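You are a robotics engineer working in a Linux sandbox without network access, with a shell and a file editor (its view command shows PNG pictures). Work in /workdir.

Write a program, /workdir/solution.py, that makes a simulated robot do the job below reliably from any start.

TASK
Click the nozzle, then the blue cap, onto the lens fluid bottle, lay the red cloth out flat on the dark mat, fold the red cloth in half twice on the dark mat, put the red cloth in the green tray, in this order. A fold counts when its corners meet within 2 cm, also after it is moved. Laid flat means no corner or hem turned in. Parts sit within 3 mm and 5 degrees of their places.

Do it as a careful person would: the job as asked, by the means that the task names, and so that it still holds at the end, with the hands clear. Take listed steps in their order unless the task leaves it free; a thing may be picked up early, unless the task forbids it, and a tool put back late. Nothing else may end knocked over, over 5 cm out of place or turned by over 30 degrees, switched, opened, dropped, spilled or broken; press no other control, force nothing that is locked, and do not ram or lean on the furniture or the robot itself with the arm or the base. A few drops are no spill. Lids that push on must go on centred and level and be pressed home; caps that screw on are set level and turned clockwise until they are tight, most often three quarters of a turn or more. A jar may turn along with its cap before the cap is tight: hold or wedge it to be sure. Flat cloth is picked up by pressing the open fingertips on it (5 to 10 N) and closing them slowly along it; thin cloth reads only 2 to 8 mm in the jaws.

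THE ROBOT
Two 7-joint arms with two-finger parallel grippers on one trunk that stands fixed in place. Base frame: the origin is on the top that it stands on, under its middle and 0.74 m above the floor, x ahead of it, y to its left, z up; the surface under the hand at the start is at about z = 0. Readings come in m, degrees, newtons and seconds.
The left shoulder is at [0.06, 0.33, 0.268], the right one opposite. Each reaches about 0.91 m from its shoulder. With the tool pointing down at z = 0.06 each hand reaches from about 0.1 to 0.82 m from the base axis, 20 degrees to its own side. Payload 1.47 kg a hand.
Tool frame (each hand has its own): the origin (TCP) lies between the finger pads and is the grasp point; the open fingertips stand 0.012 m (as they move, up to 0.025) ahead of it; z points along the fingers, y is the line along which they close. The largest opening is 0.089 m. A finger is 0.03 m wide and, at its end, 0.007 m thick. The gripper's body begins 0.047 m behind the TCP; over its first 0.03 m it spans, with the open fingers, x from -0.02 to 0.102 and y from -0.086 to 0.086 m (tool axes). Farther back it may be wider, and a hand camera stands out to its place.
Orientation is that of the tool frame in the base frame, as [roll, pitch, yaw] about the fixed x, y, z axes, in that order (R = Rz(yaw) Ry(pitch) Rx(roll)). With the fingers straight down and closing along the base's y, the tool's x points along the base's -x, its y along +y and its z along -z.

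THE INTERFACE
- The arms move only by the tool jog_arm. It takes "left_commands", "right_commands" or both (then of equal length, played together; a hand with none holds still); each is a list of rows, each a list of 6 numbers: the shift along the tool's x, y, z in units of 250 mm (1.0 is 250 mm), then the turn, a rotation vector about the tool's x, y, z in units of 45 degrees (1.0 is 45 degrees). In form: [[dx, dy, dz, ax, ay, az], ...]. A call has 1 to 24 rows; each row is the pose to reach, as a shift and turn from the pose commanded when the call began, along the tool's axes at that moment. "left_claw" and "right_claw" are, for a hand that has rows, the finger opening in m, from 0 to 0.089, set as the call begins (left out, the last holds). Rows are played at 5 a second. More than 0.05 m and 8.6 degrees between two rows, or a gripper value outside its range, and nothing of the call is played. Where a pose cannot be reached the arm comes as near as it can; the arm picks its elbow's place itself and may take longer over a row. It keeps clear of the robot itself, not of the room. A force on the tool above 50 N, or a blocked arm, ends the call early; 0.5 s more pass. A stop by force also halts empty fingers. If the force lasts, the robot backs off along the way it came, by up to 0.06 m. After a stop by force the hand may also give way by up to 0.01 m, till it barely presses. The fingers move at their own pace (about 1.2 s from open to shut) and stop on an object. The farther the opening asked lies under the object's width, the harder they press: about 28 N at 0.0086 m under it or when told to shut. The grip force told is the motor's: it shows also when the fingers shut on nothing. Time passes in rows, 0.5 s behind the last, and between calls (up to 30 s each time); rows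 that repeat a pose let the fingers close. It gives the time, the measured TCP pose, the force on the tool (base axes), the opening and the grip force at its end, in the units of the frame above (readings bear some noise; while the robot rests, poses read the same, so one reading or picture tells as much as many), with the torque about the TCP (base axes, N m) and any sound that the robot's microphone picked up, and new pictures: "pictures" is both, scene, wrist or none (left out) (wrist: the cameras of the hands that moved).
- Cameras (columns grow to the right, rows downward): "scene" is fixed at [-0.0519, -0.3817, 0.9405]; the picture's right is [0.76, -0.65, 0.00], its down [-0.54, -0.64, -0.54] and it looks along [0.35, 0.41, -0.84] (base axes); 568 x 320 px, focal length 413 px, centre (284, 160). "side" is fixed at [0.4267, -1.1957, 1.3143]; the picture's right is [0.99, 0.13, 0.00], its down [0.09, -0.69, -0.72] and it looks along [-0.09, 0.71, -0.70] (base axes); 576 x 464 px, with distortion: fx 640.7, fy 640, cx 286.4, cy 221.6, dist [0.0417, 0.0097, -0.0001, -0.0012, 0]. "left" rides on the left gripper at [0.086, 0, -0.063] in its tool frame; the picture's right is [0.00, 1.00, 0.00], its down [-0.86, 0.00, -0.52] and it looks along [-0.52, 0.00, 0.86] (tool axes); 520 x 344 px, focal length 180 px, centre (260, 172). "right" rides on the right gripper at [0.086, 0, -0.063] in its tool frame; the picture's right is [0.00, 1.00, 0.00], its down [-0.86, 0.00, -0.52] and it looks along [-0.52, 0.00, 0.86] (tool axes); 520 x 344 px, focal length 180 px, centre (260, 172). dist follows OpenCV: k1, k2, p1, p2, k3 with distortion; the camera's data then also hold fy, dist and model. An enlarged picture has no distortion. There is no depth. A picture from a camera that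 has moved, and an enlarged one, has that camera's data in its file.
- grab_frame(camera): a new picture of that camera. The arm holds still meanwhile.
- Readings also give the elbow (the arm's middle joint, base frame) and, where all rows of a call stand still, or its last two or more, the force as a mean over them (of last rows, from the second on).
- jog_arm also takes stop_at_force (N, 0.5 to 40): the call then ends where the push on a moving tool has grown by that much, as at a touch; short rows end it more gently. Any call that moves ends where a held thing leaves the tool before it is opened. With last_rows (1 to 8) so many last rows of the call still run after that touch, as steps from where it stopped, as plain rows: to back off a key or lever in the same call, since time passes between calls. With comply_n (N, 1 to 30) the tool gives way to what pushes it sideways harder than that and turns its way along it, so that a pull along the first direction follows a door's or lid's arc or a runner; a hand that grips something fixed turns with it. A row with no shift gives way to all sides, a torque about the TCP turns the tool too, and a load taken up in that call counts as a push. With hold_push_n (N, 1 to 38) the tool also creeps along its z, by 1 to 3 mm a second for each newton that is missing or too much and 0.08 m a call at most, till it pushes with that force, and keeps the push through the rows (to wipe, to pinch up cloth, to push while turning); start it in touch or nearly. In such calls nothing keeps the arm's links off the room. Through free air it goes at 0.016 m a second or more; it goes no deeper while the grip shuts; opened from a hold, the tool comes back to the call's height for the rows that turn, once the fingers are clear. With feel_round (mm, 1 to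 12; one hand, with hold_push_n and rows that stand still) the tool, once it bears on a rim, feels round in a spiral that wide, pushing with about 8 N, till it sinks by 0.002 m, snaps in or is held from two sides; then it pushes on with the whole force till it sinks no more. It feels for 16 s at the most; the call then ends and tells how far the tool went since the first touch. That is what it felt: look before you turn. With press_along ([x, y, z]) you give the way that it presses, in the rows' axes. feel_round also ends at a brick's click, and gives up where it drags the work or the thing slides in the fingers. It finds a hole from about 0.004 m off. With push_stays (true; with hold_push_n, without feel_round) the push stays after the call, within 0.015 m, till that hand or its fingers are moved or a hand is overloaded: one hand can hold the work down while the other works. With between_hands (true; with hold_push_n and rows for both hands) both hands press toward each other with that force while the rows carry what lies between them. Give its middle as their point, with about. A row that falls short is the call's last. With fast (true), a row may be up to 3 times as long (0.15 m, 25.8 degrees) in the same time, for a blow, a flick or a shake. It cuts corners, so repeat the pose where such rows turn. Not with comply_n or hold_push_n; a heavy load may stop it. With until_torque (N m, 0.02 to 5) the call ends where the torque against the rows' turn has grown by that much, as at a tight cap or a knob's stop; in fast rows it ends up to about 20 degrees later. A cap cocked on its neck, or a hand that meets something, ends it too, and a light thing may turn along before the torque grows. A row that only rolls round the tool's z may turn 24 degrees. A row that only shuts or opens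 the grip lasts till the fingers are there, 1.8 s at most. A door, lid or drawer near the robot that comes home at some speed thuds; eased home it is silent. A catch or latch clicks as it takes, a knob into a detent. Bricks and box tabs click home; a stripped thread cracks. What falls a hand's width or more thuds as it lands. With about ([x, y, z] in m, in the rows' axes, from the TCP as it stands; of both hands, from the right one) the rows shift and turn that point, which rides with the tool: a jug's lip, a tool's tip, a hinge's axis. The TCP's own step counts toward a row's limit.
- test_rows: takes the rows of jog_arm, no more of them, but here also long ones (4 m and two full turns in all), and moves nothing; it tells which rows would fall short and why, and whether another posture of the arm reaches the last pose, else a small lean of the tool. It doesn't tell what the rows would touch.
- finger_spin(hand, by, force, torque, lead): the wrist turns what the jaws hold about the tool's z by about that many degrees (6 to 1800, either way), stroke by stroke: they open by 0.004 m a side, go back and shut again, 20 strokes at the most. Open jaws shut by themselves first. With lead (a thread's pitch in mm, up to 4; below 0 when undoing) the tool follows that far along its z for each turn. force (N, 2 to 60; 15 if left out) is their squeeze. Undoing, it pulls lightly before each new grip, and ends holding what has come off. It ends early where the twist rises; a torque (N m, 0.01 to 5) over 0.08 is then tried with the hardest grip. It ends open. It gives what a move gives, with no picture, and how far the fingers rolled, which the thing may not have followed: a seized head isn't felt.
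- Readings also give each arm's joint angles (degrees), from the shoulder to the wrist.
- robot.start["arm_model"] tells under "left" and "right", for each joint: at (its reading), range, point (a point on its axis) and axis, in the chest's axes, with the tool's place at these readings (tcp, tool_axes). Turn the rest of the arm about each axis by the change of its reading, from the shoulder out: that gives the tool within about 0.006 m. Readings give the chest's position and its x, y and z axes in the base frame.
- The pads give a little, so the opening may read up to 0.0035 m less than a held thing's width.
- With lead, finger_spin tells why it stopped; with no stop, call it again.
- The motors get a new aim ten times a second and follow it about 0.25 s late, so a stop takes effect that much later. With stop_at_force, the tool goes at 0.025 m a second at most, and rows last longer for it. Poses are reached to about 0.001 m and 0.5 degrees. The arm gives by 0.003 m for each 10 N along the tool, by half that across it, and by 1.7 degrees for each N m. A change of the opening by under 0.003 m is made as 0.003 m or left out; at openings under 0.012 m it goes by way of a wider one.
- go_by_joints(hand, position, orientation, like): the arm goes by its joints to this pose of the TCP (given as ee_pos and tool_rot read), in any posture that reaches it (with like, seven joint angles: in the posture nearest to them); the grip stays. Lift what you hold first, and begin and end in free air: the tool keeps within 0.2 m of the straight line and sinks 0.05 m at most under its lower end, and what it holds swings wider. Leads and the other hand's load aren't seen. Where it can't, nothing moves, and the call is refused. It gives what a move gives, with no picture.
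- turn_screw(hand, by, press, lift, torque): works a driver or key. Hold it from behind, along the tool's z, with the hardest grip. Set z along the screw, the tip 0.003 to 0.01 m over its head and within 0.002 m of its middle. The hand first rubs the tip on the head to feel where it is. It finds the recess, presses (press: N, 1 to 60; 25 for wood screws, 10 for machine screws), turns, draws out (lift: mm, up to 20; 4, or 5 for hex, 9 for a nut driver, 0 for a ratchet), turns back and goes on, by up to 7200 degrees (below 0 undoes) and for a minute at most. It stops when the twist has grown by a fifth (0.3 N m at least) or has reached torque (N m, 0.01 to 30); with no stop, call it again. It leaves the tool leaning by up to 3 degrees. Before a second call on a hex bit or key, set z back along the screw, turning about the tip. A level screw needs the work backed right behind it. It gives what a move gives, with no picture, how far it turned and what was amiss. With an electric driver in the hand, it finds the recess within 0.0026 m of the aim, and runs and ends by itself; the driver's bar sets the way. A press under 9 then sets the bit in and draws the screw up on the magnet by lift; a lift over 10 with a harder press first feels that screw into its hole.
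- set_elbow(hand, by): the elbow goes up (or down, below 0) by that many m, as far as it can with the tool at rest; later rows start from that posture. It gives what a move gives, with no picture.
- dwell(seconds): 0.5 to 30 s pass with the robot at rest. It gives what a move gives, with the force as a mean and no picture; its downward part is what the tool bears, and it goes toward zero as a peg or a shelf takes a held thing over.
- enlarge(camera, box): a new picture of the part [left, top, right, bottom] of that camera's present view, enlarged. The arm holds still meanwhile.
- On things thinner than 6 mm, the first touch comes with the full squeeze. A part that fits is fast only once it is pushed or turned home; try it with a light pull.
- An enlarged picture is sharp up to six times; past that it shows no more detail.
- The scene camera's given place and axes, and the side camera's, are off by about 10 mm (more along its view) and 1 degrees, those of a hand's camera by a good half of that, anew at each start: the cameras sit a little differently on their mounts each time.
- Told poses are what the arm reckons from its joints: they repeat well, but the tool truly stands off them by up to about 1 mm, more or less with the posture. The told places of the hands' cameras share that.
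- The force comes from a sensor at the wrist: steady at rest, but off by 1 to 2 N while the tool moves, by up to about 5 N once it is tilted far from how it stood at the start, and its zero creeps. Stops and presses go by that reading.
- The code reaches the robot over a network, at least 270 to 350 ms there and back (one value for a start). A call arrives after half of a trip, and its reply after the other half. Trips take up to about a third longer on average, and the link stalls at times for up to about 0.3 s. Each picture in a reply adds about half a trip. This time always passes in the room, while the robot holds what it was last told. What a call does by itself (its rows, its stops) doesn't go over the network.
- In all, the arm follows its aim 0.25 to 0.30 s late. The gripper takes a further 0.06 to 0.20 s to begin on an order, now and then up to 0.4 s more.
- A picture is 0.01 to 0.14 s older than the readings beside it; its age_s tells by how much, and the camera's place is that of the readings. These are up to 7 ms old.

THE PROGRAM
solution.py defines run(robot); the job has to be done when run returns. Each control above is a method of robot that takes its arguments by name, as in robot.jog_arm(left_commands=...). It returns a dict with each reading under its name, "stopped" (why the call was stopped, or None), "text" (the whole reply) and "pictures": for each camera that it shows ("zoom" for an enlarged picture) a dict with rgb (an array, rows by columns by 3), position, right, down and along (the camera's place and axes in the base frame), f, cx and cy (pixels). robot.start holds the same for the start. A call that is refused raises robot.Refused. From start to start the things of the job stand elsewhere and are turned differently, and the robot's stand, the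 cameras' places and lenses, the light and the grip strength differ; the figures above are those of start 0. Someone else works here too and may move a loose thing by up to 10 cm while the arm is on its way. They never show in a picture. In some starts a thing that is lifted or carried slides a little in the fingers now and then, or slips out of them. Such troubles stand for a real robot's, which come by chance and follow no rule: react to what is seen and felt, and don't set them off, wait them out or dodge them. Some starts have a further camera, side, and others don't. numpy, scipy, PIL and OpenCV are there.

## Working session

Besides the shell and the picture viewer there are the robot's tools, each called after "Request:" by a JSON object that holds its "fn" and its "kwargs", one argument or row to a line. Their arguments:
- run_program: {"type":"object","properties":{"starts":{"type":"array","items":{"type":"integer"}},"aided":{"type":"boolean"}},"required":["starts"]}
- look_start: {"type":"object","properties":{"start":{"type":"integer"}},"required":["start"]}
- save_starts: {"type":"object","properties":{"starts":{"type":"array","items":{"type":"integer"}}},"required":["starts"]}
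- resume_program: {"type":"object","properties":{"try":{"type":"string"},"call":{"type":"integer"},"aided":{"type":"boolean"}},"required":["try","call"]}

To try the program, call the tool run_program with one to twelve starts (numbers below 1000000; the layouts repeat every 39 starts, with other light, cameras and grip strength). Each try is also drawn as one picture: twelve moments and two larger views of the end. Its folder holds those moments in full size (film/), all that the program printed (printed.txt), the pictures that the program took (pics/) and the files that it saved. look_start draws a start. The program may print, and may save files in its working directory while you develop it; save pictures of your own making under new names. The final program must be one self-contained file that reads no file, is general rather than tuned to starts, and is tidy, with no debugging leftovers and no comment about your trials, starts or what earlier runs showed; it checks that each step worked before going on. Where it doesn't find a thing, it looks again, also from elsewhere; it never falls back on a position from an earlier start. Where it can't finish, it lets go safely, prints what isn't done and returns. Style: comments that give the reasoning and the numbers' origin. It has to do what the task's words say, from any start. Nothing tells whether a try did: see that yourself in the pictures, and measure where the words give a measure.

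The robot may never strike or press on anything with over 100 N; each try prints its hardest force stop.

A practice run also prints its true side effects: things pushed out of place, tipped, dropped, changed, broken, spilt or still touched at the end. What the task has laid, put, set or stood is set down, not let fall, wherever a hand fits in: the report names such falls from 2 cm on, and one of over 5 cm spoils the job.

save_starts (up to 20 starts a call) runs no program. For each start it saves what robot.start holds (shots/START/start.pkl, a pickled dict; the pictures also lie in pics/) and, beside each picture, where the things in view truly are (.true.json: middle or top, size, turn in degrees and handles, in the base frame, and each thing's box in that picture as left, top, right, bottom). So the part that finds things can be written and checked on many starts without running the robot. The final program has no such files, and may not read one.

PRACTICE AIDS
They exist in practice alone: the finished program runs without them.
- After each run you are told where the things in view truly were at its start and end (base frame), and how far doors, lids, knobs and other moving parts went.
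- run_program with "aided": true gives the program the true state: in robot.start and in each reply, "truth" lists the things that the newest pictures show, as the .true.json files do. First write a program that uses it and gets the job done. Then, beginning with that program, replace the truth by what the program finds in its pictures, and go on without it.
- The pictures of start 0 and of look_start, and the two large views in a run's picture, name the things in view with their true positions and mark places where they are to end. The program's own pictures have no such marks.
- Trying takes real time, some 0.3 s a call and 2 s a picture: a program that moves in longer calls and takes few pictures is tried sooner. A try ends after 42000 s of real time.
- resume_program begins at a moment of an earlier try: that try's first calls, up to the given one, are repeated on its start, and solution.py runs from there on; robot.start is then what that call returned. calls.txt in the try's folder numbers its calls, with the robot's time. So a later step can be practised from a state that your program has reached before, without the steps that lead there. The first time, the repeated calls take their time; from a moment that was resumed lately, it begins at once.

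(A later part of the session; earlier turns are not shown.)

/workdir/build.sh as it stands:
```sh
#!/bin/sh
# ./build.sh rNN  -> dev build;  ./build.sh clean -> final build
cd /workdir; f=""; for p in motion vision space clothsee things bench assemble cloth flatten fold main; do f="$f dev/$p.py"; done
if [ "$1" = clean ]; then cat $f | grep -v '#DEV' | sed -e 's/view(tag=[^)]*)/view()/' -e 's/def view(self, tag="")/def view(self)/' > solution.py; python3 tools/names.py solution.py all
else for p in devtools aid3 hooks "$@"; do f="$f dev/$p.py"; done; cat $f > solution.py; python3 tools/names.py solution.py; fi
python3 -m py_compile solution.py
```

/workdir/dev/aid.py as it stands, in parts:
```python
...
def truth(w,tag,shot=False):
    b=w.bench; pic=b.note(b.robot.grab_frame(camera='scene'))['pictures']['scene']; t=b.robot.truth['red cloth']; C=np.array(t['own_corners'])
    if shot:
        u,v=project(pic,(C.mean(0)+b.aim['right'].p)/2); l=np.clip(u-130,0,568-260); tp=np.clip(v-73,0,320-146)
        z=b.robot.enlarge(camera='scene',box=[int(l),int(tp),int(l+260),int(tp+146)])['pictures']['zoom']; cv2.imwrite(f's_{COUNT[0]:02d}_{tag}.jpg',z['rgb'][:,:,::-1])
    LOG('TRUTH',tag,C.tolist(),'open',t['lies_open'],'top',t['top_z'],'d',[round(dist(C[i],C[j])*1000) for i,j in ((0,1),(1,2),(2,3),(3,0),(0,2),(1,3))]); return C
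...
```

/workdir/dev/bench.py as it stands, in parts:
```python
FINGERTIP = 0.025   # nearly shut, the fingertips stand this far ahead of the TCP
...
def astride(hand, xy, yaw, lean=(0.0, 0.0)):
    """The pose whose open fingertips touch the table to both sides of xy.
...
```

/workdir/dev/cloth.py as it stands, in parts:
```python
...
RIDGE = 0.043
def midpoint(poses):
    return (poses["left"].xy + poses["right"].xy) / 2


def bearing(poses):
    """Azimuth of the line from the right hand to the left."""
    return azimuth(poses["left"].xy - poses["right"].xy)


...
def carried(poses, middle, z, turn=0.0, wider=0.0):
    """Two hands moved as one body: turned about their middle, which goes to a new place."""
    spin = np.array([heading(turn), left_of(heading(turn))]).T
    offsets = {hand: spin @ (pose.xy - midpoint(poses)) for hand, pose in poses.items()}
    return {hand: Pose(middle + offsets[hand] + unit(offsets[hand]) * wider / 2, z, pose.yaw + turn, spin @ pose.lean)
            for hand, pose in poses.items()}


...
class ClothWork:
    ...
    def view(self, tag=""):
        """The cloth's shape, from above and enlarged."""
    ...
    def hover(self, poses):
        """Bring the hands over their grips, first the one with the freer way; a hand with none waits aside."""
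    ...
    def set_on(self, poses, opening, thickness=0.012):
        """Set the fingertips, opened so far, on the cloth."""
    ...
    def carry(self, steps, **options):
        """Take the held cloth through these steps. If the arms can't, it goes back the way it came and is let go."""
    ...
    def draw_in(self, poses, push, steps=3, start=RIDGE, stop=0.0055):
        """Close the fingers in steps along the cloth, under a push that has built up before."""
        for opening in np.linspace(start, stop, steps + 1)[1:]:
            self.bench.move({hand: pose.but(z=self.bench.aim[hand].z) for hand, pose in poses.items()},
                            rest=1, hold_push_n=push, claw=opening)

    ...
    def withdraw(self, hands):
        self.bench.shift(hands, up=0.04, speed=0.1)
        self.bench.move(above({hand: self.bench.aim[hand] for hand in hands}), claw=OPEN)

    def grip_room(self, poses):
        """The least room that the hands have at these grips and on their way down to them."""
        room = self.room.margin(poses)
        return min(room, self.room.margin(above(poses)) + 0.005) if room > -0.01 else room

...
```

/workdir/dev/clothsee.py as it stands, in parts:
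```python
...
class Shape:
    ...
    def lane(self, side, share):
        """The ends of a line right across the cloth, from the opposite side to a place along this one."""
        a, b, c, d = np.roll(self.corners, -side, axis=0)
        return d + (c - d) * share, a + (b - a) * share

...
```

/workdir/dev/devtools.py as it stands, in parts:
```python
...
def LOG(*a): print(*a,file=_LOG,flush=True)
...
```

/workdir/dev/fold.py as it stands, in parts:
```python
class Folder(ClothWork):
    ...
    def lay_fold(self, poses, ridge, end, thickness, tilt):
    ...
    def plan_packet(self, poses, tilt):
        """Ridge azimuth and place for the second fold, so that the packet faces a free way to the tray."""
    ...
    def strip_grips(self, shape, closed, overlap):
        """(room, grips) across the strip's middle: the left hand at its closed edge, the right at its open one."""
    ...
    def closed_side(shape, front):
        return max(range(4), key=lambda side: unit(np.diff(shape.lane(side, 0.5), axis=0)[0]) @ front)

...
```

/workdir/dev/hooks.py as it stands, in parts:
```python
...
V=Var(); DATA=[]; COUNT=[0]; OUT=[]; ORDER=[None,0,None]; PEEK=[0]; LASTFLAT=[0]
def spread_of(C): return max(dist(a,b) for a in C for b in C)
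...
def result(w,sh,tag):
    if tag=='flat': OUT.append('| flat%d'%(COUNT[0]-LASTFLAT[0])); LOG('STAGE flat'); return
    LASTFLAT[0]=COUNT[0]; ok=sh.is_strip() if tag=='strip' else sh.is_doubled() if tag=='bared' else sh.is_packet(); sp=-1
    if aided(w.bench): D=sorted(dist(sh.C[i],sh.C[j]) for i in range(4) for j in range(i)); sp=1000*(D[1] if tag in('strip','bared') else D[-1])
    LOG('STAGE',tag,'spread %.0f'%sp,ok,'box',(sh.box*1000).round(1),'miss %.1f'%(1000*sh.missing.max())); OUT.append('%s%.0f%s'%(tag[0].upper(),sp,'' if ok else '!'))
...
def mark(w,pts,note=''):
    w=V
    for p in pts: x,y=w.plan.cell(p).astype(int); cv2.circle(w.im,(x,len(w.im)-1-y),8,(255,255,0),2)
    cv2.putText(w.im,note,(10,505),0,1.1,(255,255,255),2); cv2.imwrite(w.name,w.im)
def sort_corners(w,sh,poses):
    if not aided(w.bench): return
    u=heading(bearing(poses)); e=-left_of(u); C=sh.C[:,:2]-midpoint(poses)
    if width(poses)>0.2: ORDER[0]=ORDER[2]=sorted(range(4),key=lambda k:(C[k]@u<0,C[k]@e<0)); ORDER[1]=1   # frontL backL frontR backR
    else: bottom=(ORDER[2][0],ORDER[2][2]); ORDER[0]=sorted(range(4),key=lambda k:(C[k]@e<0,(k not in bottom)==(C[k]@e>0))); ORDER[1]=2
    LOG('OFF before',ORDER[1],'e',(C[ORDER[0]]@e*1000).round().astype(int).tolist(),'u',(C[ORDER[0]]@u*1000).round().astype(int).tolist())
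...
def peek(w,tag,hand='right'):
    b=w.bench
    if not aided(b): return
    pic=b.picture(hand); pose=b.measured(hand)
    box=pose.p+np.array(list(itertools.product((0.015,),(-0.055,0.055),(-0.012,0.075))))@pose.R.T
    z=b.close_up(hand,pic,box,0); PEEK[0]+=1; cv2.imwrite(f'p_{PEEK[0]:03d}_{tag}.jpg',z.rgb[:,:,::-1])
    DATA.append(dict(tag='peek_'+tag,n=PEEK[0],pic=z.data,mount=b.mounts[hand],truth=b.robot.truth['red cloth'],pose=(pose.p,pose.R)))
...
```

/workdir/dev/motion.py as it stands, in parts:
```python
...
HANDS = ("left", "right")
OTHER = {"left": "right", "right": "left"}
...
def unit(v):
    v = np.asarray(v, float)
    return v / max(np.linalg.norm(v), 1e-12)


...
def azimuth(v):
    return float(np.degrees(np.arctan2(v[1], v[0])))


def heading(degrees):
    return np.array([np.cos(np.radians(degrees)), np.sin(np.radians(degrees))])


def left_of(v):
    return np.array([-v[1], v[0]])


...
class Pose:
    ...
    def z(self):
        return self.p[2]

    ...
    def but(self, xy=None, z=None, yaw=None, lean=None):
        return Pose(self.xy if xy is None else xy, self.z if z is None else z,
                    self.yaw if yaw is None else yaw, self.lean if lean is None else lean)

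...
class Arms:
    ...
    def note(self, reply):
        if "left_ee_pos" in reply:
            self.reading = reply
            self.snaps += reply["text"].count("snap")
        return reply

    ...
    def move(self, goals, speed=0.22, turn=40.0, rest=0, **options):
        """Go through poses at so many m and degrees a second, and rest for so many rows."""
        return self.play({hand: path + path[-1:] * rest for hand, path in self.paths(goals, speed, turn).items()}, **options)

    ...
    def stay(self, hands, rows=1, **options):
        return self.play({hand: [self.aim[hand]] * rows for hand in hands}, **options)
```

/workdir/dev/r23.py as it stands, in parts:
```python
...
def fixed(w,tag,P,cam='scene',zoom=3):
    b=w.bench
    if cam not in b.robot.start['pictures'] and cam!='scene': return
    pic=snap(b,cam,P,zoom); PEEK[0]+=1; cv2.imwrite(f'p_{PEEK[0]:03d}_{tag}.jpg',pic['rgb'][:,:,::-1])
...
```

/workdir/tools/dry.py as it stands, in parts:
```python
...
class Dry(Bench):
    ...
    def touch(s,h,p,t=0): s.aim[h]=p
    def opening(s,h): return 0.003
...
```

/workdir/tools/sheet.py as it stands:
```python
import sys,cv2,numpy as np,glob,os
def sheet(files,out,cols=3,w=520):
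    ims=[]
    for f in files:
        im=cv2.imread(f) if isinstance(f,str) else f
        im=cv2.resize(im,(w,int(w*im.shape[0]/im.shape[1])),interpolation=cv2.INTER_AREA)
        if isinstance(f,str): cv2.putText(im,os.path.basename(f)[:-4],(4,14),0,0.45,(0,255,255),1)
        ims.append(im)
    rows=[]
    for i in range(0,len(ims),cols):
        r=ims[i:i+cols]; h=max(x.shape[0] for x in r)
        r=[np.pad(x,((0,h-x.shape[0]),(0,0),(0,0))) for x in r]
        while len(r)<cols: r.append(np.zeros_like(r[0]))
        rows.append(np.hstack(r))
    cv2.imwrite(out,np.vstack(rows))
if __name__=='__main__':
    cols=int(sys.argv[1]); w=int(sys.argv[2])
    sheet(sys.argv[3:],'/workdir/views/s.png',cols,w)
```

```bash
cd /workdir && cat > dev/r25.py <<'E'
BARE=()
def corners(b): b.note(b.robot.grab_frame(camera='scene')); return np.array(b.robot.truth['red cloth']['own_corners'])[ORDER[0]]
def one_try(fo,poses,op,push,steps=3):
    b=fo.bench; e=heading(bearing(poses)-90); C0=corners(b)
    for h in HANDS: b.touch(h,poses[h])
    b.stay(HANDS,3,hold_push_n=push); fo.draw_in(poses,push,steps,op); b.stay(HANDS,claw=0.0)
    b.move({h:p.but(z=0.045) for h,p in poses.items()},speed=0.1,rest=1); C=corners(b); w=[b.opening(h) for h in HANDS]
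    d=((C-C0)[:,:2]@e*1000*np.array([-1,-1,1,1])).round().astype(int).tolist(); o=(C0[:,:2]@e*1000)
    LOG('TRY op %.0f push %.0f w %.0f %.0f g %.0f'%(op*1000,push,w[0]*1e4,w[1]*1e4,b.reading['right_grasp_force']),'drawn',d,'before %.0f %.0f'%(o[1]-o[0],o[3]-o[2]),'mid %.1f %.1f'%(((C0[0,:2]+C0[3,:2])/2-poses['right'].xy)@e*1000,((C0[1,:2]+C0[2,:2])/2-poses['right'].xy)@e*1000))
    return w
def let_out(fo,poses,op):
    b=fo.bench
    b.move({h:p.but(z=FINGERTIP+0.006) for h,p in poses.items()},speed=0.1); b.stay(HANDS,2,hold_push_n=5)
    b.stay(HANDS,4,hold_push_n=5,claw=0.047); b.move({h:p.but(z=0.04) for h,p in poses.items()},speed=0.1); b.stay(HANDS,2,claw=op)
def wh(fo,tag,front):
    C=corners(fo.bench); P=(C-C[0])*1000
    LOG('WH',tag,'long',(P[1:,:2]@-front).round().astype(int).tolist(),'u',(P[1:,:2]@-left_of(front)).round().astype(int).tolist(),'z',(C[:,2]*1000).round().astype(int).tolist(),'spread',round(1000*spread_of(C)))
def jog(fo,shape,back,side,gapped,op=0.06,z=0.0):
    """back: direction from the open edge to the closed one; side: toward the corners along the edge"""
    b=fo.bench; L=shape.line; k=fo.closed_side(shape,back); a,c=shape.lane(k,0.5); back=unit(c-a); side=left_of(back)*np.sign(left_of(back)@side)
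    s0=(shape.corners@side).max()-0.016-op/2; near=np.abs(L@side-s0)<op/2+0.01; hi,lo=(L[near]@back).max(),(L[near]@back).min()
    far='left' if back[1]>0 else 'right'; push=OTHER[far]; best=[]
    for lean in (2,6,10,14):
        P={far:astride(far,side*s0+back*(hi+0.017),azimuth(back),-back*lean*(far=='left')),push:astride(push,side*s0+back*(hi-gapped-0.015),azimuth(-back),back*lean*(push=='left'))}
        best.append((min(fo.grip_room(P),0.008)-lean/4000,P))
    room,P=max(best,key=lambda o:o[0]); start={far:P[far].but(xy=P[far].xy+back*0.004),push:P[push].but(xy=P[push].xy-back*(hi-gapped-lo+0.007))}
    LOG('WH jog room %.3f length %.0f'%(room,1000*(hi-lo))); mark(fo,[p.xy for p in start.values()],'jog')
    fo.hover(start); fo.set_on(start,op,0.004)
    b.move({h:P[h].but(z=b.aim[h].z+z) for h in HANDS},speed=0.03,rest=2); wh(fo,'pushed',fo.front); fixed(fo,'pushed',np.array([*shape.middle,0]),zoom=3); peek(fo,'pushed',push)
    b.move({h:start[h].but(z=b.aim[h].z+0.002) for h in HANDS},speed=0.05); fo.withdraw(HANDS); wh(fo,'after',fo.front)
def experiment(fo,closed,s):
    b=fo.bench; shape=fo.view(tag='strip'); V.now['bare']=(0,0,0.028)
    room,poses=fo.strip_grips(shape,closed,s.get('ov',0.028)); plan=next(filter(None,(fo.plan_packet(poses,t) for t in (40,25,15,0))),None)
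    ORDER[2]=sorted(range(4),key=lambda k:((shape.C[k,:2]-midpoint(poses))@heading(bearing(poses)-90)<0,shape.C[k,2])); sort_corners(fo,shape,poses)
    fo.hover(poses); b.move({h:p.but(z=0.04) for h,p in poses.items()},claw=RIDGE,rest=2)
    for k in range(s['n']):
        w=one_try(fo,poses,RIDGE,7)
        if s['lo']<=w[1]<=s['hi'] and 0.0008<w[0]<0.006: break
        let_out(fo,poses,RIDGE)
    else: return
    fo.trail=[]; fo.carry([carried(poses,midpoint(poses),0.085)],speed=0.08,rest=1); front=fo.front=fo.lay_fold(poses,*plan)
    shape=fo.view(tag='packet'); result(fo,shape,'packet'); wh(fo,'packet',front); LOG('WH call',b.robot.n)
    for kind,g in s['jogs']:
        jog(fo,shape,*((front,-left_of(front)) if kind=='e' else (left_of(front),-front)),g); shape=fo.view(tag='packet'); result(fo,shape,'packet')
E
./build.sh r23 r25 res2
cat > queue.txt <<'E'
n=8,lo=.0027,hi=.0033,jogs=(('e',.14),('u',.142))
E
```

```text
(no output)
```

Request:
{"fn": "resume_program", "kwargs": {
  "try": "051_start10",
  "call": 119,
  "aided": true
}}

```text
start 10: the program ran to its end; ended at 368 s after 77 calls; force stops 0; side effects: none; picture: runs/057_start10/film.png
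truly, at the start (base frame, m): lens fluid bottle middle [0.244, -0.098, 0.037], turned -67.0 degrees; white dropper nozzle middle [0.056, -0.167, 0.014], turned -65.0 degrees; blue dropper cap middle [0.172, -0.03, 0.01], turned 47.0 degrees; red cloth middle [0.238, -0.243, 0.017], its own corners [[0.153, -0.178, 0.005], [0.189, -0.248, 0.001], [0.229, -0.37, 0.001], [0.372, -0.255, 0.001]], 31% lying open; dark mat top [0.355, 0.23, 0.0], turned 90.0 degrees; cloth tray top [0.526, -0.136, 0.004], turned -94.0 degrees; pegged wooden platter middle [0.255, -0.57, 0.019], turned -90.0 degrees; iron carousel foot middle [0.265, -0.825, 0.042], turned -90.0 degrees; red spindle knob middle [0.07, -0.665, 0.01], turned 90.0 degrees; grey lens cup middle [0.07, -0.755, 0.011], turned 90.0 degrees; brass collar middle [0.07, -0.585, 0.004], turned 90.0 degrees; green tray middle [0.526, -0.136, 0.011], turned -94.0 degrees; nylon glide ring middle [0.07, -0.495, 0.006], turned 90.0 degrees; yellow-taped lens middle [0.265, -0.99, 0.024], turned -70.0 degrees; blue-taped lens middle [0.165, -0.99, 0.029], turned -80.0 degrees
truly, at the end (base frame, m): lens fluid bottle middle [0.244, -0.098, 0.037], turned -67.0 degrees; white dropper nozzle middle [0.056, -0.167, 0.014], turned -65.0 degrees; blue dropper cap middle [0.172, -0.03, 0.01], turned 47.0 degrees; red cloth middle [0.378, 0.177, 0.003], its own corners [[0.288, 0.218, 0.002], [0.291, 0.218, 0.003], [0.288, 0.21, 0.009], [0.29, 0.204, 0.001]], 27% lying open; dark mat top [0.355, 0.23, 0.0], turned 90.0 degrees; cloth tray top [0.526, -0.136, 0.004], turned -94.0 degrees; green tray middle [0.526, -0.136, 0.011], turned -94.0 degrees; pegged wooden platter middle [0.255, -0.57, 0.019], turned -90.0 degrees
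n=8,lo=.0027,hi=.0033,jogs=(('e',.14),('u',.142))
P17 P15 P14 t366
```

```bash
cd /workdir && grep -h "^WH\|^TRY\|^STAGE\|^OFF" runs/057_start10/log.txt; python3 tools/sheet.py 4 480 runs/057_start10/v_*packet.jpg runs/057_start10/p_*.jpg
```

```text
OFF before 2 e [150, 143, -147, -142] u [-69, -72, -71, -69]
TRY op 43 push 7 w 27 27 g 4 drawn [17, 17, 19, 16] before -7 5 mid 4.1 -1.7
OFF hung 2 e [-11, -2, -36, -16] u [-67, -69, -69, -62] z [26, 38, 42, 28] top 0.181 spread 35
OFF laid 2 e [-154, -139, -147, -153] u [-64, -71, -68, -62] z [1, 1, 8, 2] top 0.026 spread 17
OFF released 2 e [-147, -132, -140, -146] u [-64, -71, -68, -62] z [1, 1, 8, 2] top 0.014 spread 17
STAGE packet spread 17 True box [152.  154.7] miss 8.1
WH packet long [-15, -7, -1] u [7, 4, -2] z [1, 1, 8, 2] spread 17
WH call 35
WH jog room 0.007 length 155
WH pushed long [-4, -1, 0] u [7, 4, -2] z [1, 1, 21, 2] spread 21
WH after long [-11, -7, 0] u [6, 3, -3] z [2, 1, 12, 3] spread 15
STAGE packet spread 15 True box [152.2 153.4] miss 6.7
WH jog room 0.007 length 152
WH pushed long [-13, -7, -1] u [4, 3, -2] z [2, 0, 11, 3] spread 13
WH after long [-14, -7, -1] u [4, 3, -3] z [2, 1, 9, 3] spread 14
STAGE packet spread 14 True box [151.2 154.9] miss 6.2
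```

View /workdir/views/s.png

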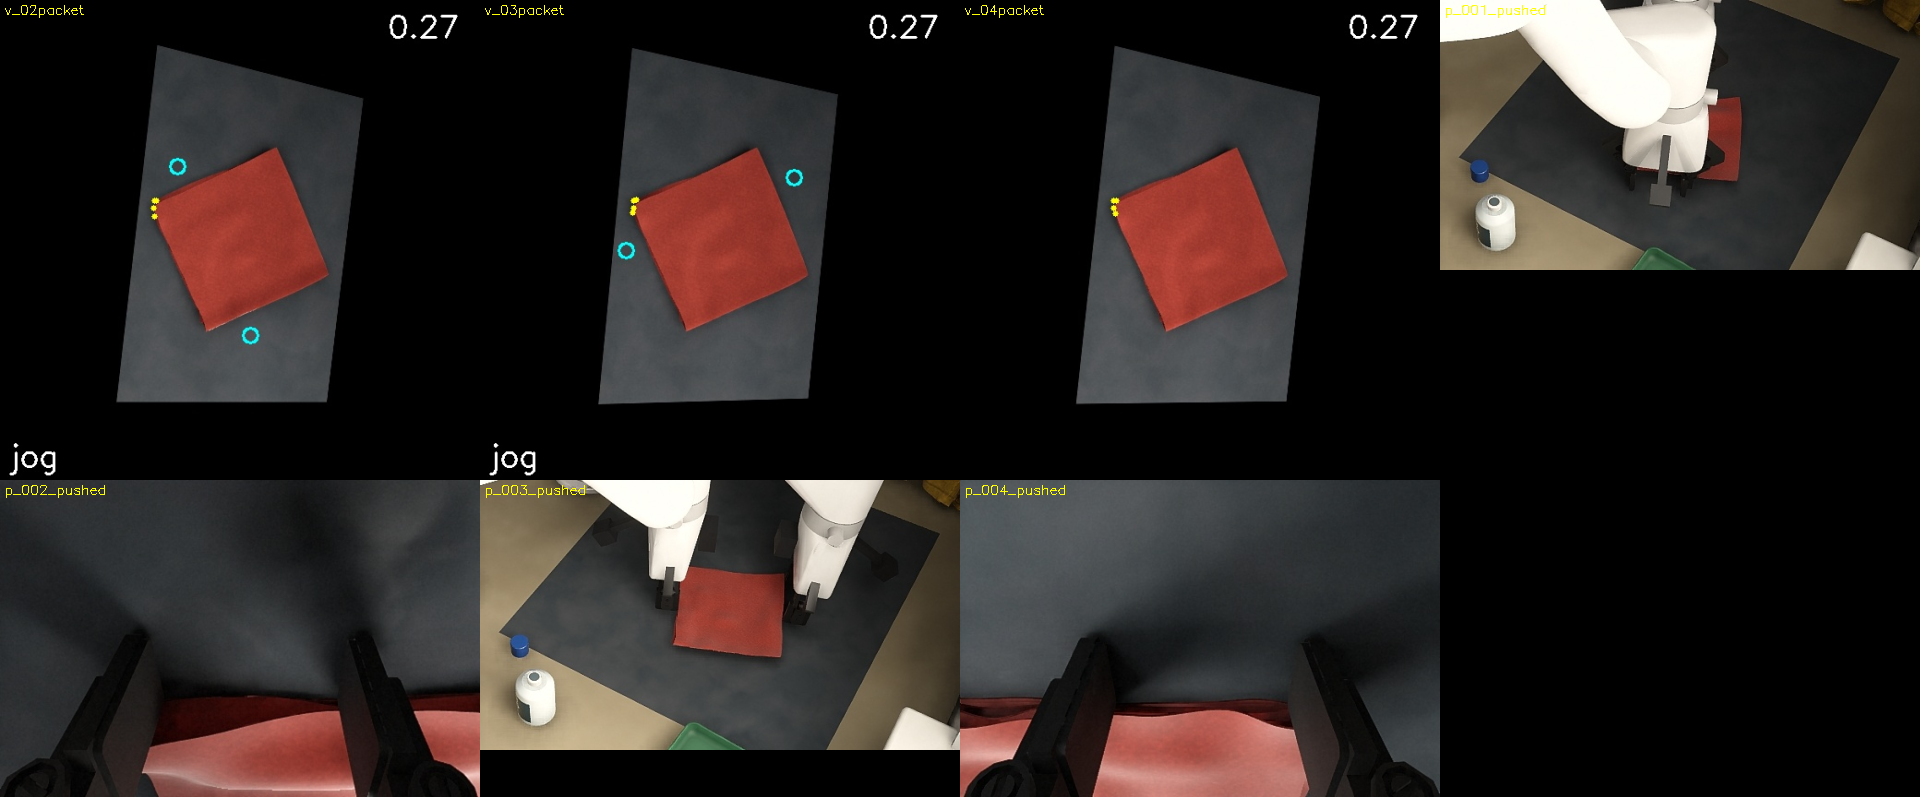

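```bash
cd /workdir
cat > tools/wg.py <<'E'
import sys,glob,re
rows=[]
for run in sys.argv[1:]:
    for d in sorted(glob.glob(f'runs/{run}_start*'),key=lambda d:(len(d),d)):
        on=False
        for l in open(d+'/log.txt'):
            if l.startswith('FOLD1'): on=False
            elif l.startswith('FOLD2'): on=True
            elif l.startswith('OFF before 2'): e=eval(re.search(r'e (\[.*?\])',l)[1]); bef=(e[1]-e[0],e[3]-e[2])
            elif l.startswith('PINCH') and on:
                m=re.search(r"'right', ([0-9.]+), ([0-9.]+)",l)
                if m: rows.append([float(m[1])*1e4,float(m[2]),d[5:],bef,None,None])
            elif l.startswith('OFF hung 2'): z=eval(re.search(r'z (\[.*?\])',l)[1]); rows[-1][4]=(z[1]-z[0]+bef[0],z[2]-z[3]-bef[1])
            elif l.startswith('OFF released 2'): rows[-1][5]=int(l.split()[-1]); on=False
for r in sorted(rows,key=lambda r:r[:2]): print('w %.0f g %.0f'%tuple(r[:2]),*r[2:]) if r[5] else print('w %.0f g %.0f'%tuple(r[:2]))
E
python3 tools/wg.py 037 044 045 047 | paste -sd'|' | fold -w 4000
```

```text
w 19 g 24 045_start18 (4, -4) (38, 49) 82|w 19 g 28|w 19 g 28|w 19 g 28 045_start19 (3, -4) (36, 44) 83|w 19 g 28|w 19 g 28 045_start11 (1, 6) (51, 39) 84|w 19 g 28|w 19 g 28|w 19 g 28|w 19 g 28 045_start3 (2, -1) (5, 1) 30|w 20 g 28|w 20 g 28|w 20 g 28|w 20 g 28|w 20 g 28|w 20 g 28|w 21 g 28 045_start12 (-2, 5) (50, 43) 92|w 21 g 28 045_start4 (-8, 2) (33, 40) 87|w 22 g 28|w 24 g 27|w 24 g 27|w 24 g 28|w 26 g 28 047_start11 (-7, -30) (35, 124) 115|w 27 g 10 047_start3 (-1, -18) (-3, 62) 36|w 27 g 28|w 29 g 28 045_start7 (1, -7) (2, 34) 14|w 29 g 28 047_start23 (3, -3) (15, 3) 28|w 30 g 9 044_start10 (-12, -1) (11, -14) 39|w 31 g 7|w 31 g 9 037_start20 (-9, -3) (14, 4) 32|w 31 g 10 037_start1 (2, -8) (1, 28) 30|w 32 g 3 044_start9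 (7, -6) (9, 16) 22|w 32 g 11 037_start27 (27, -25) (9, 64) 42|w 32 g 12 037_start8 (26, -15) (16, 48) 53|w 32 g 12 037_start15 (-1, 5) (17, -5) 31|w 32 g 27 044_start13 (0, -7) (11, 9) 47|w 32 g 28 044_start27 (-2, -5) (1, 5) 31|w 33 g 28 045_start22 (-5, 6) (7, -2) 30|w 34 g 28 037_start10 (-2, 1) (-3, 2) 15|w 36 g 10 047_start25 (-2, -6) (10, 18) 32|w 36 g 28 044_start17 (0, 0) (0, 7) 11|w 36 g 28 045_start21 (2, -3) (5, 12) 17|w 36 g 28 047_start19 (0, -5) (4, 11) 15|w 40 g 28 045_start14 (3, -3) (2, 10) 10|w 40 g 28 045_start6 (-1, 2) (11, 0) 17|w 41 g 3 044_start20 (-5, 5) (4, -3) 14|w 41 g 9 044_start15 (-7, 3) (-2, -2) 19|w 48 g 6 047_start26 (-2, -3) (5, 6) 20|w 48 g 8 047_start21 (3, 1) (4, 7) 10|w 100 g 28|w 104 g 28|w 108 g 28|w 109 g 26|w 112 g 27|w 113 g 28
```

```bash
cd /workdir && cat dev/flatten.py
```

```text
def grips_at(shape, tip, toward):
    """Places to pinch a tip, each with the azimuth of the ridge that the jaws will raise; the best first."""
    arms = sorted(tip.arms, key=lambda arm: -arm @ toward)
    if 72 < tip.angle < 108 and (tip.chance > 0.3 or shape.is_doubled()):
        # A square corner is taken just inside one hem, best with the ridge along the line that will be
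        # pulled taut; a tab stays under the outer finger, which later draws the ridge out again.
        # So near the hems the jaws would take both layers of a doubled cloth; farther in they take the top one.
        inset = 0.016 * shape.is_doubled()
        grips = [(tip.xy + along * (0.013 + inset) + across * (0.031 + inset), azimuth(-along))
                 for along, across in (arms, arms[::-1])]
        grips = [grip for grip in grips if shape.depth(grip[0]) > 0.007]
        if grips:
            return grips
    # Otherwise go in toward the bulk of the cloth nearby: a crease made close to a corner stays as a dog-ear.
    cloth = shape.plan.place(np.argwhere(shape.mask)[::5, ::-1])
    inward = unit(cloth[np.linalg.norm(cloth - tip.xy, axis=1) < 0.06].mean(axis=0) - tip.xy)
    if tip.angle > 140:
        return [(tip.xy + inward * 0.031, azimuth(inward) + 90 + turn) for turn in (0, 30, -30)]
    return [(tip.xy + inward * 0.045, azimuth(-inward) + turn) for turn in (0, 35, -35)]


def pair_worth(shape, a, b):
    """How well two tips promise to open the cloth. Best are the two ends of one hem."""
    length, worth = dist(a.xy, b.xy), 0.0
    for tip, other in ((a, b), (b, a)):
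        aside = np.degrees(np.arccos(np.clip(max(arm @ unit(other.xy - tip.xy) for arm in tip.arms), -1, 1)))
        worth += tip.chance * np.interp(aside, (12, 35), (2.0, 1.0))
    # Tips farther apart than a hem is long would fold the cloth to a triangle.
    return worth + np.interp(length, (0.15, 0.27, 0.305, 0.33), (0.0, 1.0, 1.0, -0.5 if shape.area < 0.4 * SIDE ** 2 else -2.5))


def hem_pairs(shape, corner):
    """(worth, corner, point) for points part of the way along a corner's two hems.

    Hung from such a pair, the cloth lets the corner's other hem fall straight, which brings out the next corner.
    """
    for way, length in itertools.product((1, -1), (0.17, 0.2, 0.145)):
        along = shape.follow(corner, way)
        beyond = along[np.linalg.norm(shape.line[along] - corner.xy, axis=1) > length]
        if len(beyond):
            point = Tip(shape, beyond[0])
            point.angle, point.chance = 180, 0.0
            point.k = "h"  #DEV
            # Of a heap, hardly any other tip is what it seems.
            yield 2 * corner.chance + 8 * min(shape.straight_run(corner, way), 0.15) - 3 * abs(length - 0.17) \
                + (0.7 if shape.area < 0.4 * SIDE ** 2 else -0.4), corner, point


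class Flattener(ClothWork):
    """Lays the cloth out flat on the mat."""

    ROUNDS = 60

    def __init__(self, bench):
        super().__init__(bench)
        self.random = np.random.default_rng(0)
        self.last_held, self.missed, self.last_area, self.chanciness = [], [], 0.0, 0.0
        self.swept, self.pulls, self.slides, self.turned = [], 0, [], False
        # The flat cloth is to lie as far right as tray and bottle allow, for the right arm's reach.
        mat = self.room.mat
        for y in np.arange(max(mat.middle[1] - 0.06, 0.10), mat.middle[1] + 0.08, 0.01):
            sheet = Rectangle((0.41, y), 0, (SIDE + 0.08, SIDE))
            hem = np.linspace(*sheet.corners()[2:], 9)
            if self.room.tray.outside(hem).min() > 0.04 and sheet.outside(self.room.things["bottle"]) > 0.07:
                break
        self.place = sheet.middle

    def lay_flat(self, folded=None):
        """Spread the cloth by its best corners until it lies open, then sweep out what is left.

        After a fold that failed, it is spread anew in any case, and not by the places given as folded.
        """
        self.swept, self.pulls, self.slides, self.turned = [], 0, [], False
        self.last_held, self.missed, self.last_area, self.chanciness = [], list(folded or []), 0.0, 0.0
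        for count in range(self.ROUNDS):
            shape = self.view(tag="flat")
            try:
                if count == 0 and folded is not None:
                    self.hang_anew(shape, False, False)
                elif not self.improve(shape, 0.0001 * max(count - 15, 0)):
                    return shape
            except Setback as setback:
                print("Trying again:", setback)
        raise Failed("the cloth would not lie flat")

    def improve(self, shape, slack):
        """Do the one thing that the cloth needs most. False if it lies flat already.

        Creases add up with handling and shorten the cloth, so its measures may fall short by some slack.
        """
        on_mat = self.room.mat.outside(shape.line).max() < 0 < self.room.tray.outside(shape.line).min() - 0.005
        # Turned over, the cloth has the strip that was held lying on its top, and is that much shorter.
        area, side = (0.66, 0.18) if self.turned else (0.8, 0.22)
        lies_open = shape.area > area * SIDE ** 2 and shape.sides.min() > side and shape.missing.max() < 0.05
        if lies_open and not on_mat and self.slide(shape, self.place - shape.middle):
            return True
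        if on_mat and lies_open:
            faults = self.faults(shape)
            LOG("FAULTS", [(round(1000 * f[0]), f[1], f[2]) for f in faults if f[0] > 0.008])  #DEV
            if self.sweep_worst(shape, faults):
                return True
            # Creases shorten a lane a little, but a turned hem costs 5 % of the area and a turned corner 10 mm.
            if max(faults)[0] < 0.015 and shape.missing.max() < 0.012:
                self.pulls += 1
                if self.pulls <= 3 and self.square_up(shape):
                    return True
                if shape.diagonals.min() > DIAGONAL - 0.01 - slack and shape.area > (SIDE - 0.0007 - slack) ** 2 \
                        and shape.hems.min() > SIDE - 0.01 - slack and shape.missing.max() < 0.0095 + slack / 2:
                    return False
        # What sweeping leaves is folded under. A large flap falls open when the cloth hangs; a
        # small one has set, and has to come to the top.
        stuck = shape.area < self.last_area + 0.03 * SIDE ** 2
        self.hang_anew(shape, stuck, on_mat and lies_open and len(self.swept) > 0 and (stuck or shape.missing.max() < 0.025))
        return True

    def hang_anew(self, shape, stuck, turn_over):
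        """Spread the cloth by two tips, or if no two can be had, fetch it by one."""
        plans = self.plan_spread(shape, stuck, turn_over, self.last_held)
        self.swept, self.pulls, self.slides, self.turned = [], 0, [], turn_over
        self.last_held, self.last_area = [], 0.0 if turn_over else shape.area
        for poses, path, way in itertools.islice(plans, 3):
            if self.feasible(poses, path):
                return self.spread(poses, path, way)
        self.fetch(shape)

    def slide(self, shape, by):
        """Drag the open cloth along the mat, pressing on its leading corner. False if that can't be done."""
        if len(self.slides) >= 2 or any(by @ before < 0 for before in self.slides):
            return False
        corner = max(shape.corners, key=lambda corner: corner @ by)
        xy, options = corner + unit(shape.middle - corner) * 0.045, []
        for hand, turn in itertools.product(HANDS, range(0, 360, 45)):
            poses = [by_fingertips(hand, place, arm_azimuth(hand, xy) + turn) for place in (xy, xy + by)]
            room = min(self.grip_room({hand: pose}) for pose in poses)
            room = min(room, self.room.margin({**self.bench.parking, **above({hand: poses[0]})}))
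            options.append((min(room, 0.015) - strain({hand: poses[0]}), room, hand, *poses))
        _, room, hand, first, last = max(options, key=lambda option: option[0])
        LOG("SLIDE room %.3f" % room, hand, xy, by)  #DEV
        if room < 0:
            return False
        self.slides.append(by)
        mark(self, [xy, xy + by], "slide")  #DEV
        self.hover({hand: first})
        self.set_on({hand: first}, 0.012)
        self.bench.stay([hand], 2, hold_push_n=4)
        self.bench.shift([hand], by, speed=0.05, rest=1, hold_push_n=4)
        self.withdraw([hand])
        self.room.things["cloth"] = shape.middle + by
        self.swept = [(xy + by, way, shortfall) for xy, way, shortfall in self.swept]
        return True

    def feasible(self, poses, path):
        """Bring the hands over their grips, and ask the robot whether it could go on from there."""
        try:
            self.hover(poses)
        except Setback:
            return False
        return self.bench.can_go({hand: [poses[hand]] + steps for hand, steps in by_hand(path).items()})

    def fetch(self, shape):
        """Lift the cloth by one tip, so that it unfolds by its weight, and draw it out on the mat."""
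        options = []
        for tip in shape.tips:
            worth = tip.chance + 0.2 * self.random.random()
            for xy, ridge in grips_at(shape, tip, tip.arms[0])[:2]:
                for hand in HANDS:
                    for yaw in (ridge, ridge + 180):
                        pose = astride(hand, xy, yaw)
                        # In the end the cloth trails behind the hand as it lay, with the same face up.
                        last = pose.yaw + wrap(azimuth(-self.DRAW[hand]) - azimuth(tip.inward))
                        twist = abs(last - arm_azimuth(hand, self.place))
                        if self.grip_room({hand: pose}) > 0:
                            cost = np.linalg.norm(pose.lean) / 30 + max(twist - 100, 0) / 200 + arm_radius(hand, xy)
                            options.append((worth - cost - 30 * strain({hand: pose}), hand, pose, last))
        if not options:
            raise Failed("the cloth shows no tip to take it by")
        _, hand, pose, last = max(options, key=lambda option: option[0])
        mark(self, [pose.xy], "fetch " + hand[0])  #DEV
        self.hover({hand: pose})
        if self.pinch({hand: pose}):
            self.draw_out(hand, last)
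        else:
            self.withdraw([hand])

    DRAW = {"left": heading(80), "right": heading(-80)}     # each hand draws toward its own side

    def draw_out(self, hand, yaw):
        """Carry the cloth, hanging from one hand, to the other side of the mat and draw it back across."""
        bench, way = self.bench, self.DRAW[hand]
        held = bench.aim[hand].but(lean=(0, 0))
        yaw = np.clip(yaw, *(arm_azimuth(hand, self.place) + np.array([-125, 125])))
        middle = self.room.mat.middle
        ends = [Pose(self.place + way * 0.15 + (-0.05, 0.03 + aside), 0.03, yaw) for aside in np.arange(0, 0.08, 0.01)]
        end = max(ends, key=lambda end: min(self.room.margin({hand: within_reach(hand, end.but(xy=end.xy + way * 0.02))}), 0.008)).xy
        start = end - way * 0.335
        start[1] = np.clip(start[1], middle[1] - 0.13, bench.parking["left"].xy[1] - 0.22)
        # Hanging by a corner the cloth is 0.41 m long; from 0.54 m it clears the bottle.
        high = [held.but(z=0.25), held.but(z=0.54), Pose((held.xy + start) / 2, 0.54, (held.yaw + yaw) / 2),
                Pose(start, 0.48, yaw)]
        self.carry([{hand: pose} for pose in high], rest=5)
        low = [Pose(start + way * 0.01, 0.40, yaw)] + [Pose(end + way * run, z, yaw) for run, z in ((-0.025, 0.07), (0.005, 0.045), (0, 0.03))]
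        self.carry([{hand: pose} for pose in low], speed=0.15)
        self.unpinch([hand], way)
        self.room.things["cloth"] = self.place

    def plan_spread(self, shape, stuck, turn_over, last_held):
        """Grips on pairs of tips that the two hands can take, with the way to carry them; the most promising first."""
        offers = [(pair_worth(shape, a, b), a, b) for a, b in itertools.combinations(shape.tips, 2)]
        offers += [pair for tip in shape.tips if tip.chance > 0.4 and not turn_over for pair in hem_pairs(shape, tip)]
        pairs = []
        for worth, a, b in offers:
            # The same two tips again would only bring the same result.
            again = sum(min(dist(xy, a.xy), dist(xy, b.xy)) < 0.07 for xy in last_held) == 2
            missed = sum(min(dist(xy, a.xy), dist(xy, b.xy)) < 0.05 for xy in self.missed)
            if dist(a.xy, b.xy) > 0.12 and worth > 0:
                pairs.append((worth + self.chanciness * self.random.random() - 2.0 * (again and stuck) - missed, a, b))
        self.chanciness = min(self.chanciness + 0.1, 0.5)
        for _, a, b in sorted(pairs, key=lambda pair: -pair[0])[:12]:
            ways = [*self.ways_to_hang(shape, a, b, turn_over), *self.ways_to_hang(shape, b, a, turn_over)]
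            if ways:
                LOG("PAIR", a.k, b.k, round(dist(a.xy, b.xy), 2), "worth %.2f" % _, "over", turn_over)  #DEV
                yield max(ways, key=lambda option: option[0])[1:]

    def stances(self, shape, hand, tip, toward):
        """(cost, pose) for the ways in which a hand can stand on a tip."""
        for rank, (xy, ridge) in enumerate(grips_at(shape, tip, toward)):
            for flip, lean in itertools.product((0, 180), (0, 12)):
                # Hands that stand close have to lean away from each other.
                pose = astride(hand, xy, ridge + flip, heading(ridge) * lean * np.sign(heading(ridge) @ toward))
                if self.grip_room({hand: pose}) > 0.002:
                    yield rank / 200 + flip / 90000 + np.linalg.norm(pose.lean) / 1500, pose

    def ways_to_hang(self, shape, left, right, turn_over):
        """Workable ways (score, grips, path, direction of the lay) for these tips in these hands."""
        line = unit(left.xy - right.xy)
        if abs(wrap(90 - azimuth(line))) > 115:
            return
        stances = itertools.product(self.stances(shape, "left", left, -line), self.stances(shape, "right", right, line))
        grips = ((a + b, dict(zip(HANDS, poses))) for (a, b), poses in
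                 sorted((tuple(zip(*pair)) for pair in stances), key=lambda pair: sum(pair[0])))
        for cost, poses in itertools.islice((grip for grip in grips if self.grip_room(grip[1]) > 0.002), 6):
            # Drawn on the way that it already trails, the cloth keeps the same face up.
            middle, turn = midpoint(poses), wrap(90 - bearing(poses))
            way = 1 if ((middle - shape.middle) @ heading(-turn) > -0.02) != turn_over else -1
            hang = np.array([0.225 if way > 0 else self.room.mat.middle[0] + 0.18, self.place[1]])
            # Off the mat the cloth goes up first, to pass over the bottle.
            shares = np.linspace(0, 1, 7) ** (1 if self.room.mat.outside(shape.middle) < 0 else 2.2)
            path = [carried(upright(poses), middle + (hang - middle) * t, z, turn * t)
                    for t, z in zip(shares, (0.14, 0.25, 0.36, 0.38, 0.38, 0.38, 0.38))]
            # Near the end of its range a wrist stops turning along, and the cloth twists instead.
            twist = 0.0
            for step, share in zip(path, shares):
                for hand, limits in (("left", (-150, 140)), ("right", (-105, 190))):
                    free, middle_yaw = step[hand].yaw, arm_azimuth(hand, step[hand].xy)
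                    yaw = free + (np.clip(free, *limits) - free) * min(1, 3 * share)
                    step[hand].yaw = np.clip(yaw, middle_yaw - 163, middle_yaw + 163)
                    twist = max(twist, abs(step[hand].yaw - free))
            steps = [poses] + [eased(step) for step in path]
            halfway = [{hand: a[hand].toward(b[hand], 0.5) for hand in HANDS} for a, b in zip(steps, steps[1:])]
            room = min(self.path_room(path), *(self.room.margin(step) + 0.005 for step in halfway))
            if room > 0.002:
                room = min(room, 0.01) + min(self.path_room(self.lay_path(path[-1], way, self.place[1])[-1:]), 0) / 2
                yield room - (abs(turn) + 10 * twist) / 30000 - cost, poses, path, way

    @staticmethod
    def lay_path(poses, way, y):
        """Steps that draw the hanging cloth down; the last is where the hands end after letting go.

        It hangs 0.25 m long, and drawing it 0.035 m farther than that pulls it straight. The hands
        land moving a little backward, so that the tab beyond the jaws is not tucked under.
        """
        return [carried(upright(poses), np.array([midpoint(poses)[0] + way * run, y]), z)
                for run, z in ((0.01, 0.29), (0.225, 0.08), (0.285, 0.045), (0.282, 0.03), (0.305, 0.03))]

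    def pull_taut(self):
        """Part the hands until the cloth between them pulls with 2 N, then ease off."""
        bench = self.bench
        poses = dict(bench.aim)
        middle, z = midpoint(poses), poses["left"].z
        # Grips on opposite corners are 0.35 m apart; a pull along that line would skew the weave.
        bench.move(carried(poses, middle, z, wider=0.34 - width(poses)), speed=0.025, stop_at_force=2)
        return carried(poses, middle, z, wider=width(bench.aim) - 0.005 - width(poses))

    def spread(self, poses, path, way):
        """Hang the cloth from two tips, pull them apart and draw it down flat across the mat."""
        bench = self.bench
        mark(self, [p.xy for p in poses.values()], "way %d" % way)  #DEV
        held = self.pinch(poses)
        self.missed = [] if len(held) == 2 else self.missed + [poses[hand].xy for hand in HANDS if hand not in held]
        if len(held) < 2:
            return self.unpinch(HANDS)
        self.carry(path)
        taut = self.pull_taut()
        held = self.holding(HANDS)
        LOG("TAUT %.3f" % width(taut), held)  #DEV
        if len(held) < 2:
            for hand in HANDS:
                if hand not in held:
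                    bench.park(hand)
            for hand in held:
                self.draw_out(hand, bench.aim[hand].yaw)
            return
        bench.move(taut, rest=5)
        lays = [self.lay_path(taut, way, self.place[1] + aside) for aside in np.arange(0, 0.09, 0.01)]
        lay = max(lays, key=lambda lay: min(self.path_room(lay[1:]), 0.008))
        # The arms cut corners, so they rest before they turn back.
        self.carry(lay[:3], speed=0.15, rest=1)
        self.carry(lay[3:4], speed=0.06)
        self.last_held = [pose.xy for pose in lay[-1].values()]
        self.unpinch(HANDS, (way, 0))
        self.room.things["cloth"] = midpoint(lay[-1]) - (way * 0.13, 0)

    def faults(self, shape):
        """(shortfall, side, share) for the lanes along both hems and the middle, toward each side."""
        return [(SIDE - np.ptp(shape.span(*shape.lane(side, share))), side, share)
                for side in range(4) for share in (0.02, 0.5, 0.98)]

    def sweep_worst(self, shape, faults):
        """Sweep along the lane that falls shortest, unless that has proved of no use. True if anything was done."""
        options, swept = [], self.swept
        for shortfall, side, share in faults:
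            start, end = shape.lane(side, share)
            # The fault lies at the end where the outline falls back, or else where the shading is uneven.
            cut = dist(start, end) - shape.span(start, end)[1]
            start, end = shape.lane(side, np.clip(share, 0.06, 0.94))
            way = unit(end - start)
            rough = shape.roughness(end - way * 0.08, end - way * 0.006)
            in_vain = [was for xy, along, was in swept if was < shortfall + 0.004
                       and dist(xy, end) < 0.06 and (along @ way > 0.7 or shortfall > 0.014)]
            if shortfall > 0.008 and not in_vain and sum(was < shortfall + 0.004 for _, _, was in swept[-2:]) < 2:
                options.append((shortfall + 2 * cut + rough / 50, shortfall, start, end))
        if not options or len(swept) >= 8:
            return False
        options.sort(key=lambda option: -option[0])
        for rank, (_, shortfall, start, end) in enumerate(options):
            way, length = unit(end - start), dist(start, end)
            # The finger starts behind the free edge of anything that is folded back, as far as the
            # 0.125 m between the hands allow, and runs out past the hem.
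            pin = np.clip(length - 0.2, 0.022, 0.045)
            begin = max(length - shortfall - 0.035, pin + 0.125)
            if self.sweep(*(start + way * run for run in (pin, begin, min(SIDE + 0.012, length + 0.07))), shape.middle):
                swept.append((end, way, shortfall))
                return True
            # Where the hands have no room for the worst fault, the cloth is moved.
            if rank == 0 and shortfall > 0.012 and self.slide(shape, 0.04 * unit(self.place + (0, 0.03) - end)):
                return True
        return False

    def sweep(self, pin, start, end, middle):
        """Hold the cloth down with one hand and slide the other's fingertips over it. False if they can't."""
        bench, way, options = self.bench, unit(end - start), []
        inward = left_of(way) * np.sign(left_of(way) @ (middle - pin))
        for hand, (inset, back) in itertools.product(HANDS, ((0.0, 0), (0.0, 14), (0.03, 14))):
            # The hand that holds may lean back toward its shoulder, out of the other arm's way.
            held = heading(arm_azimuth(OTHER[hand], pin)) * back
            for lean, side, turn in np.ndindex(3, 2, 4):
                poses = {hand: by_fingertips(hand, start, azimuth(way) + 90 + 180 * side, way * 12 * lean),
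                         OTHER[hand]: by_fingertips(OTHER[hand], pin + inward * inset, azimuth(way) + 90 * turn, held)}
                last = within_reach(hand, poses[hand].but(xy=poses[hand].xy + end - start))
                room = min(self.grip_room(poses), self.grip_room({**poses, hand: last}))
                options.append((min(room, 0.015) - strain(poses) - inset / 3 - (room < 0), room, hand, poses, last))
        _, room, hand, poses, last = max(options, key=lambda option: option[0])
        LOG("SWEEP room %.3f" % room, hand, start, end)  #DEV
        if room < 0:
            return False
        mark(self, [start, end], "sweep")  #DEV
        self.hover(poses)
        self.set_on(poses, 0.012)
        bench.stay([OTHER[hand]], 3, hold_push_n=8)
        bench.stay([hand], 2, hold_push_n=3)
        bench.move({hand: last.but(z=bench.aim[hand].z)}, speed=0.04, rest=1, hold_push_n=3)
        self.withdraw(HANDS)
        return True

    def square_up(self, shape):
        """Pull the shorter diagonal out: a woven cloth keeps a skew, which would part the folded corners."""
        diagonals = shape.diagonals
        LOG("SKEW", diagonals)  #DEV
        if np.ptp(diagonals) < 0.007 and diagonals.min() > DIAGONAL - 0.008:
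            return False
        ends = shape.corners[int(np.argmin(diagonals))::2]
        for a, b in (ends, ends[::-1]):
            way = unit(b - a)
            if self.sweep(a + way * 0.04, b - way * 0.04, b + way * (np.ptp(diagonals) / 2 + 0.006 - 0.04), shape.middle):
                return True
        return False
```

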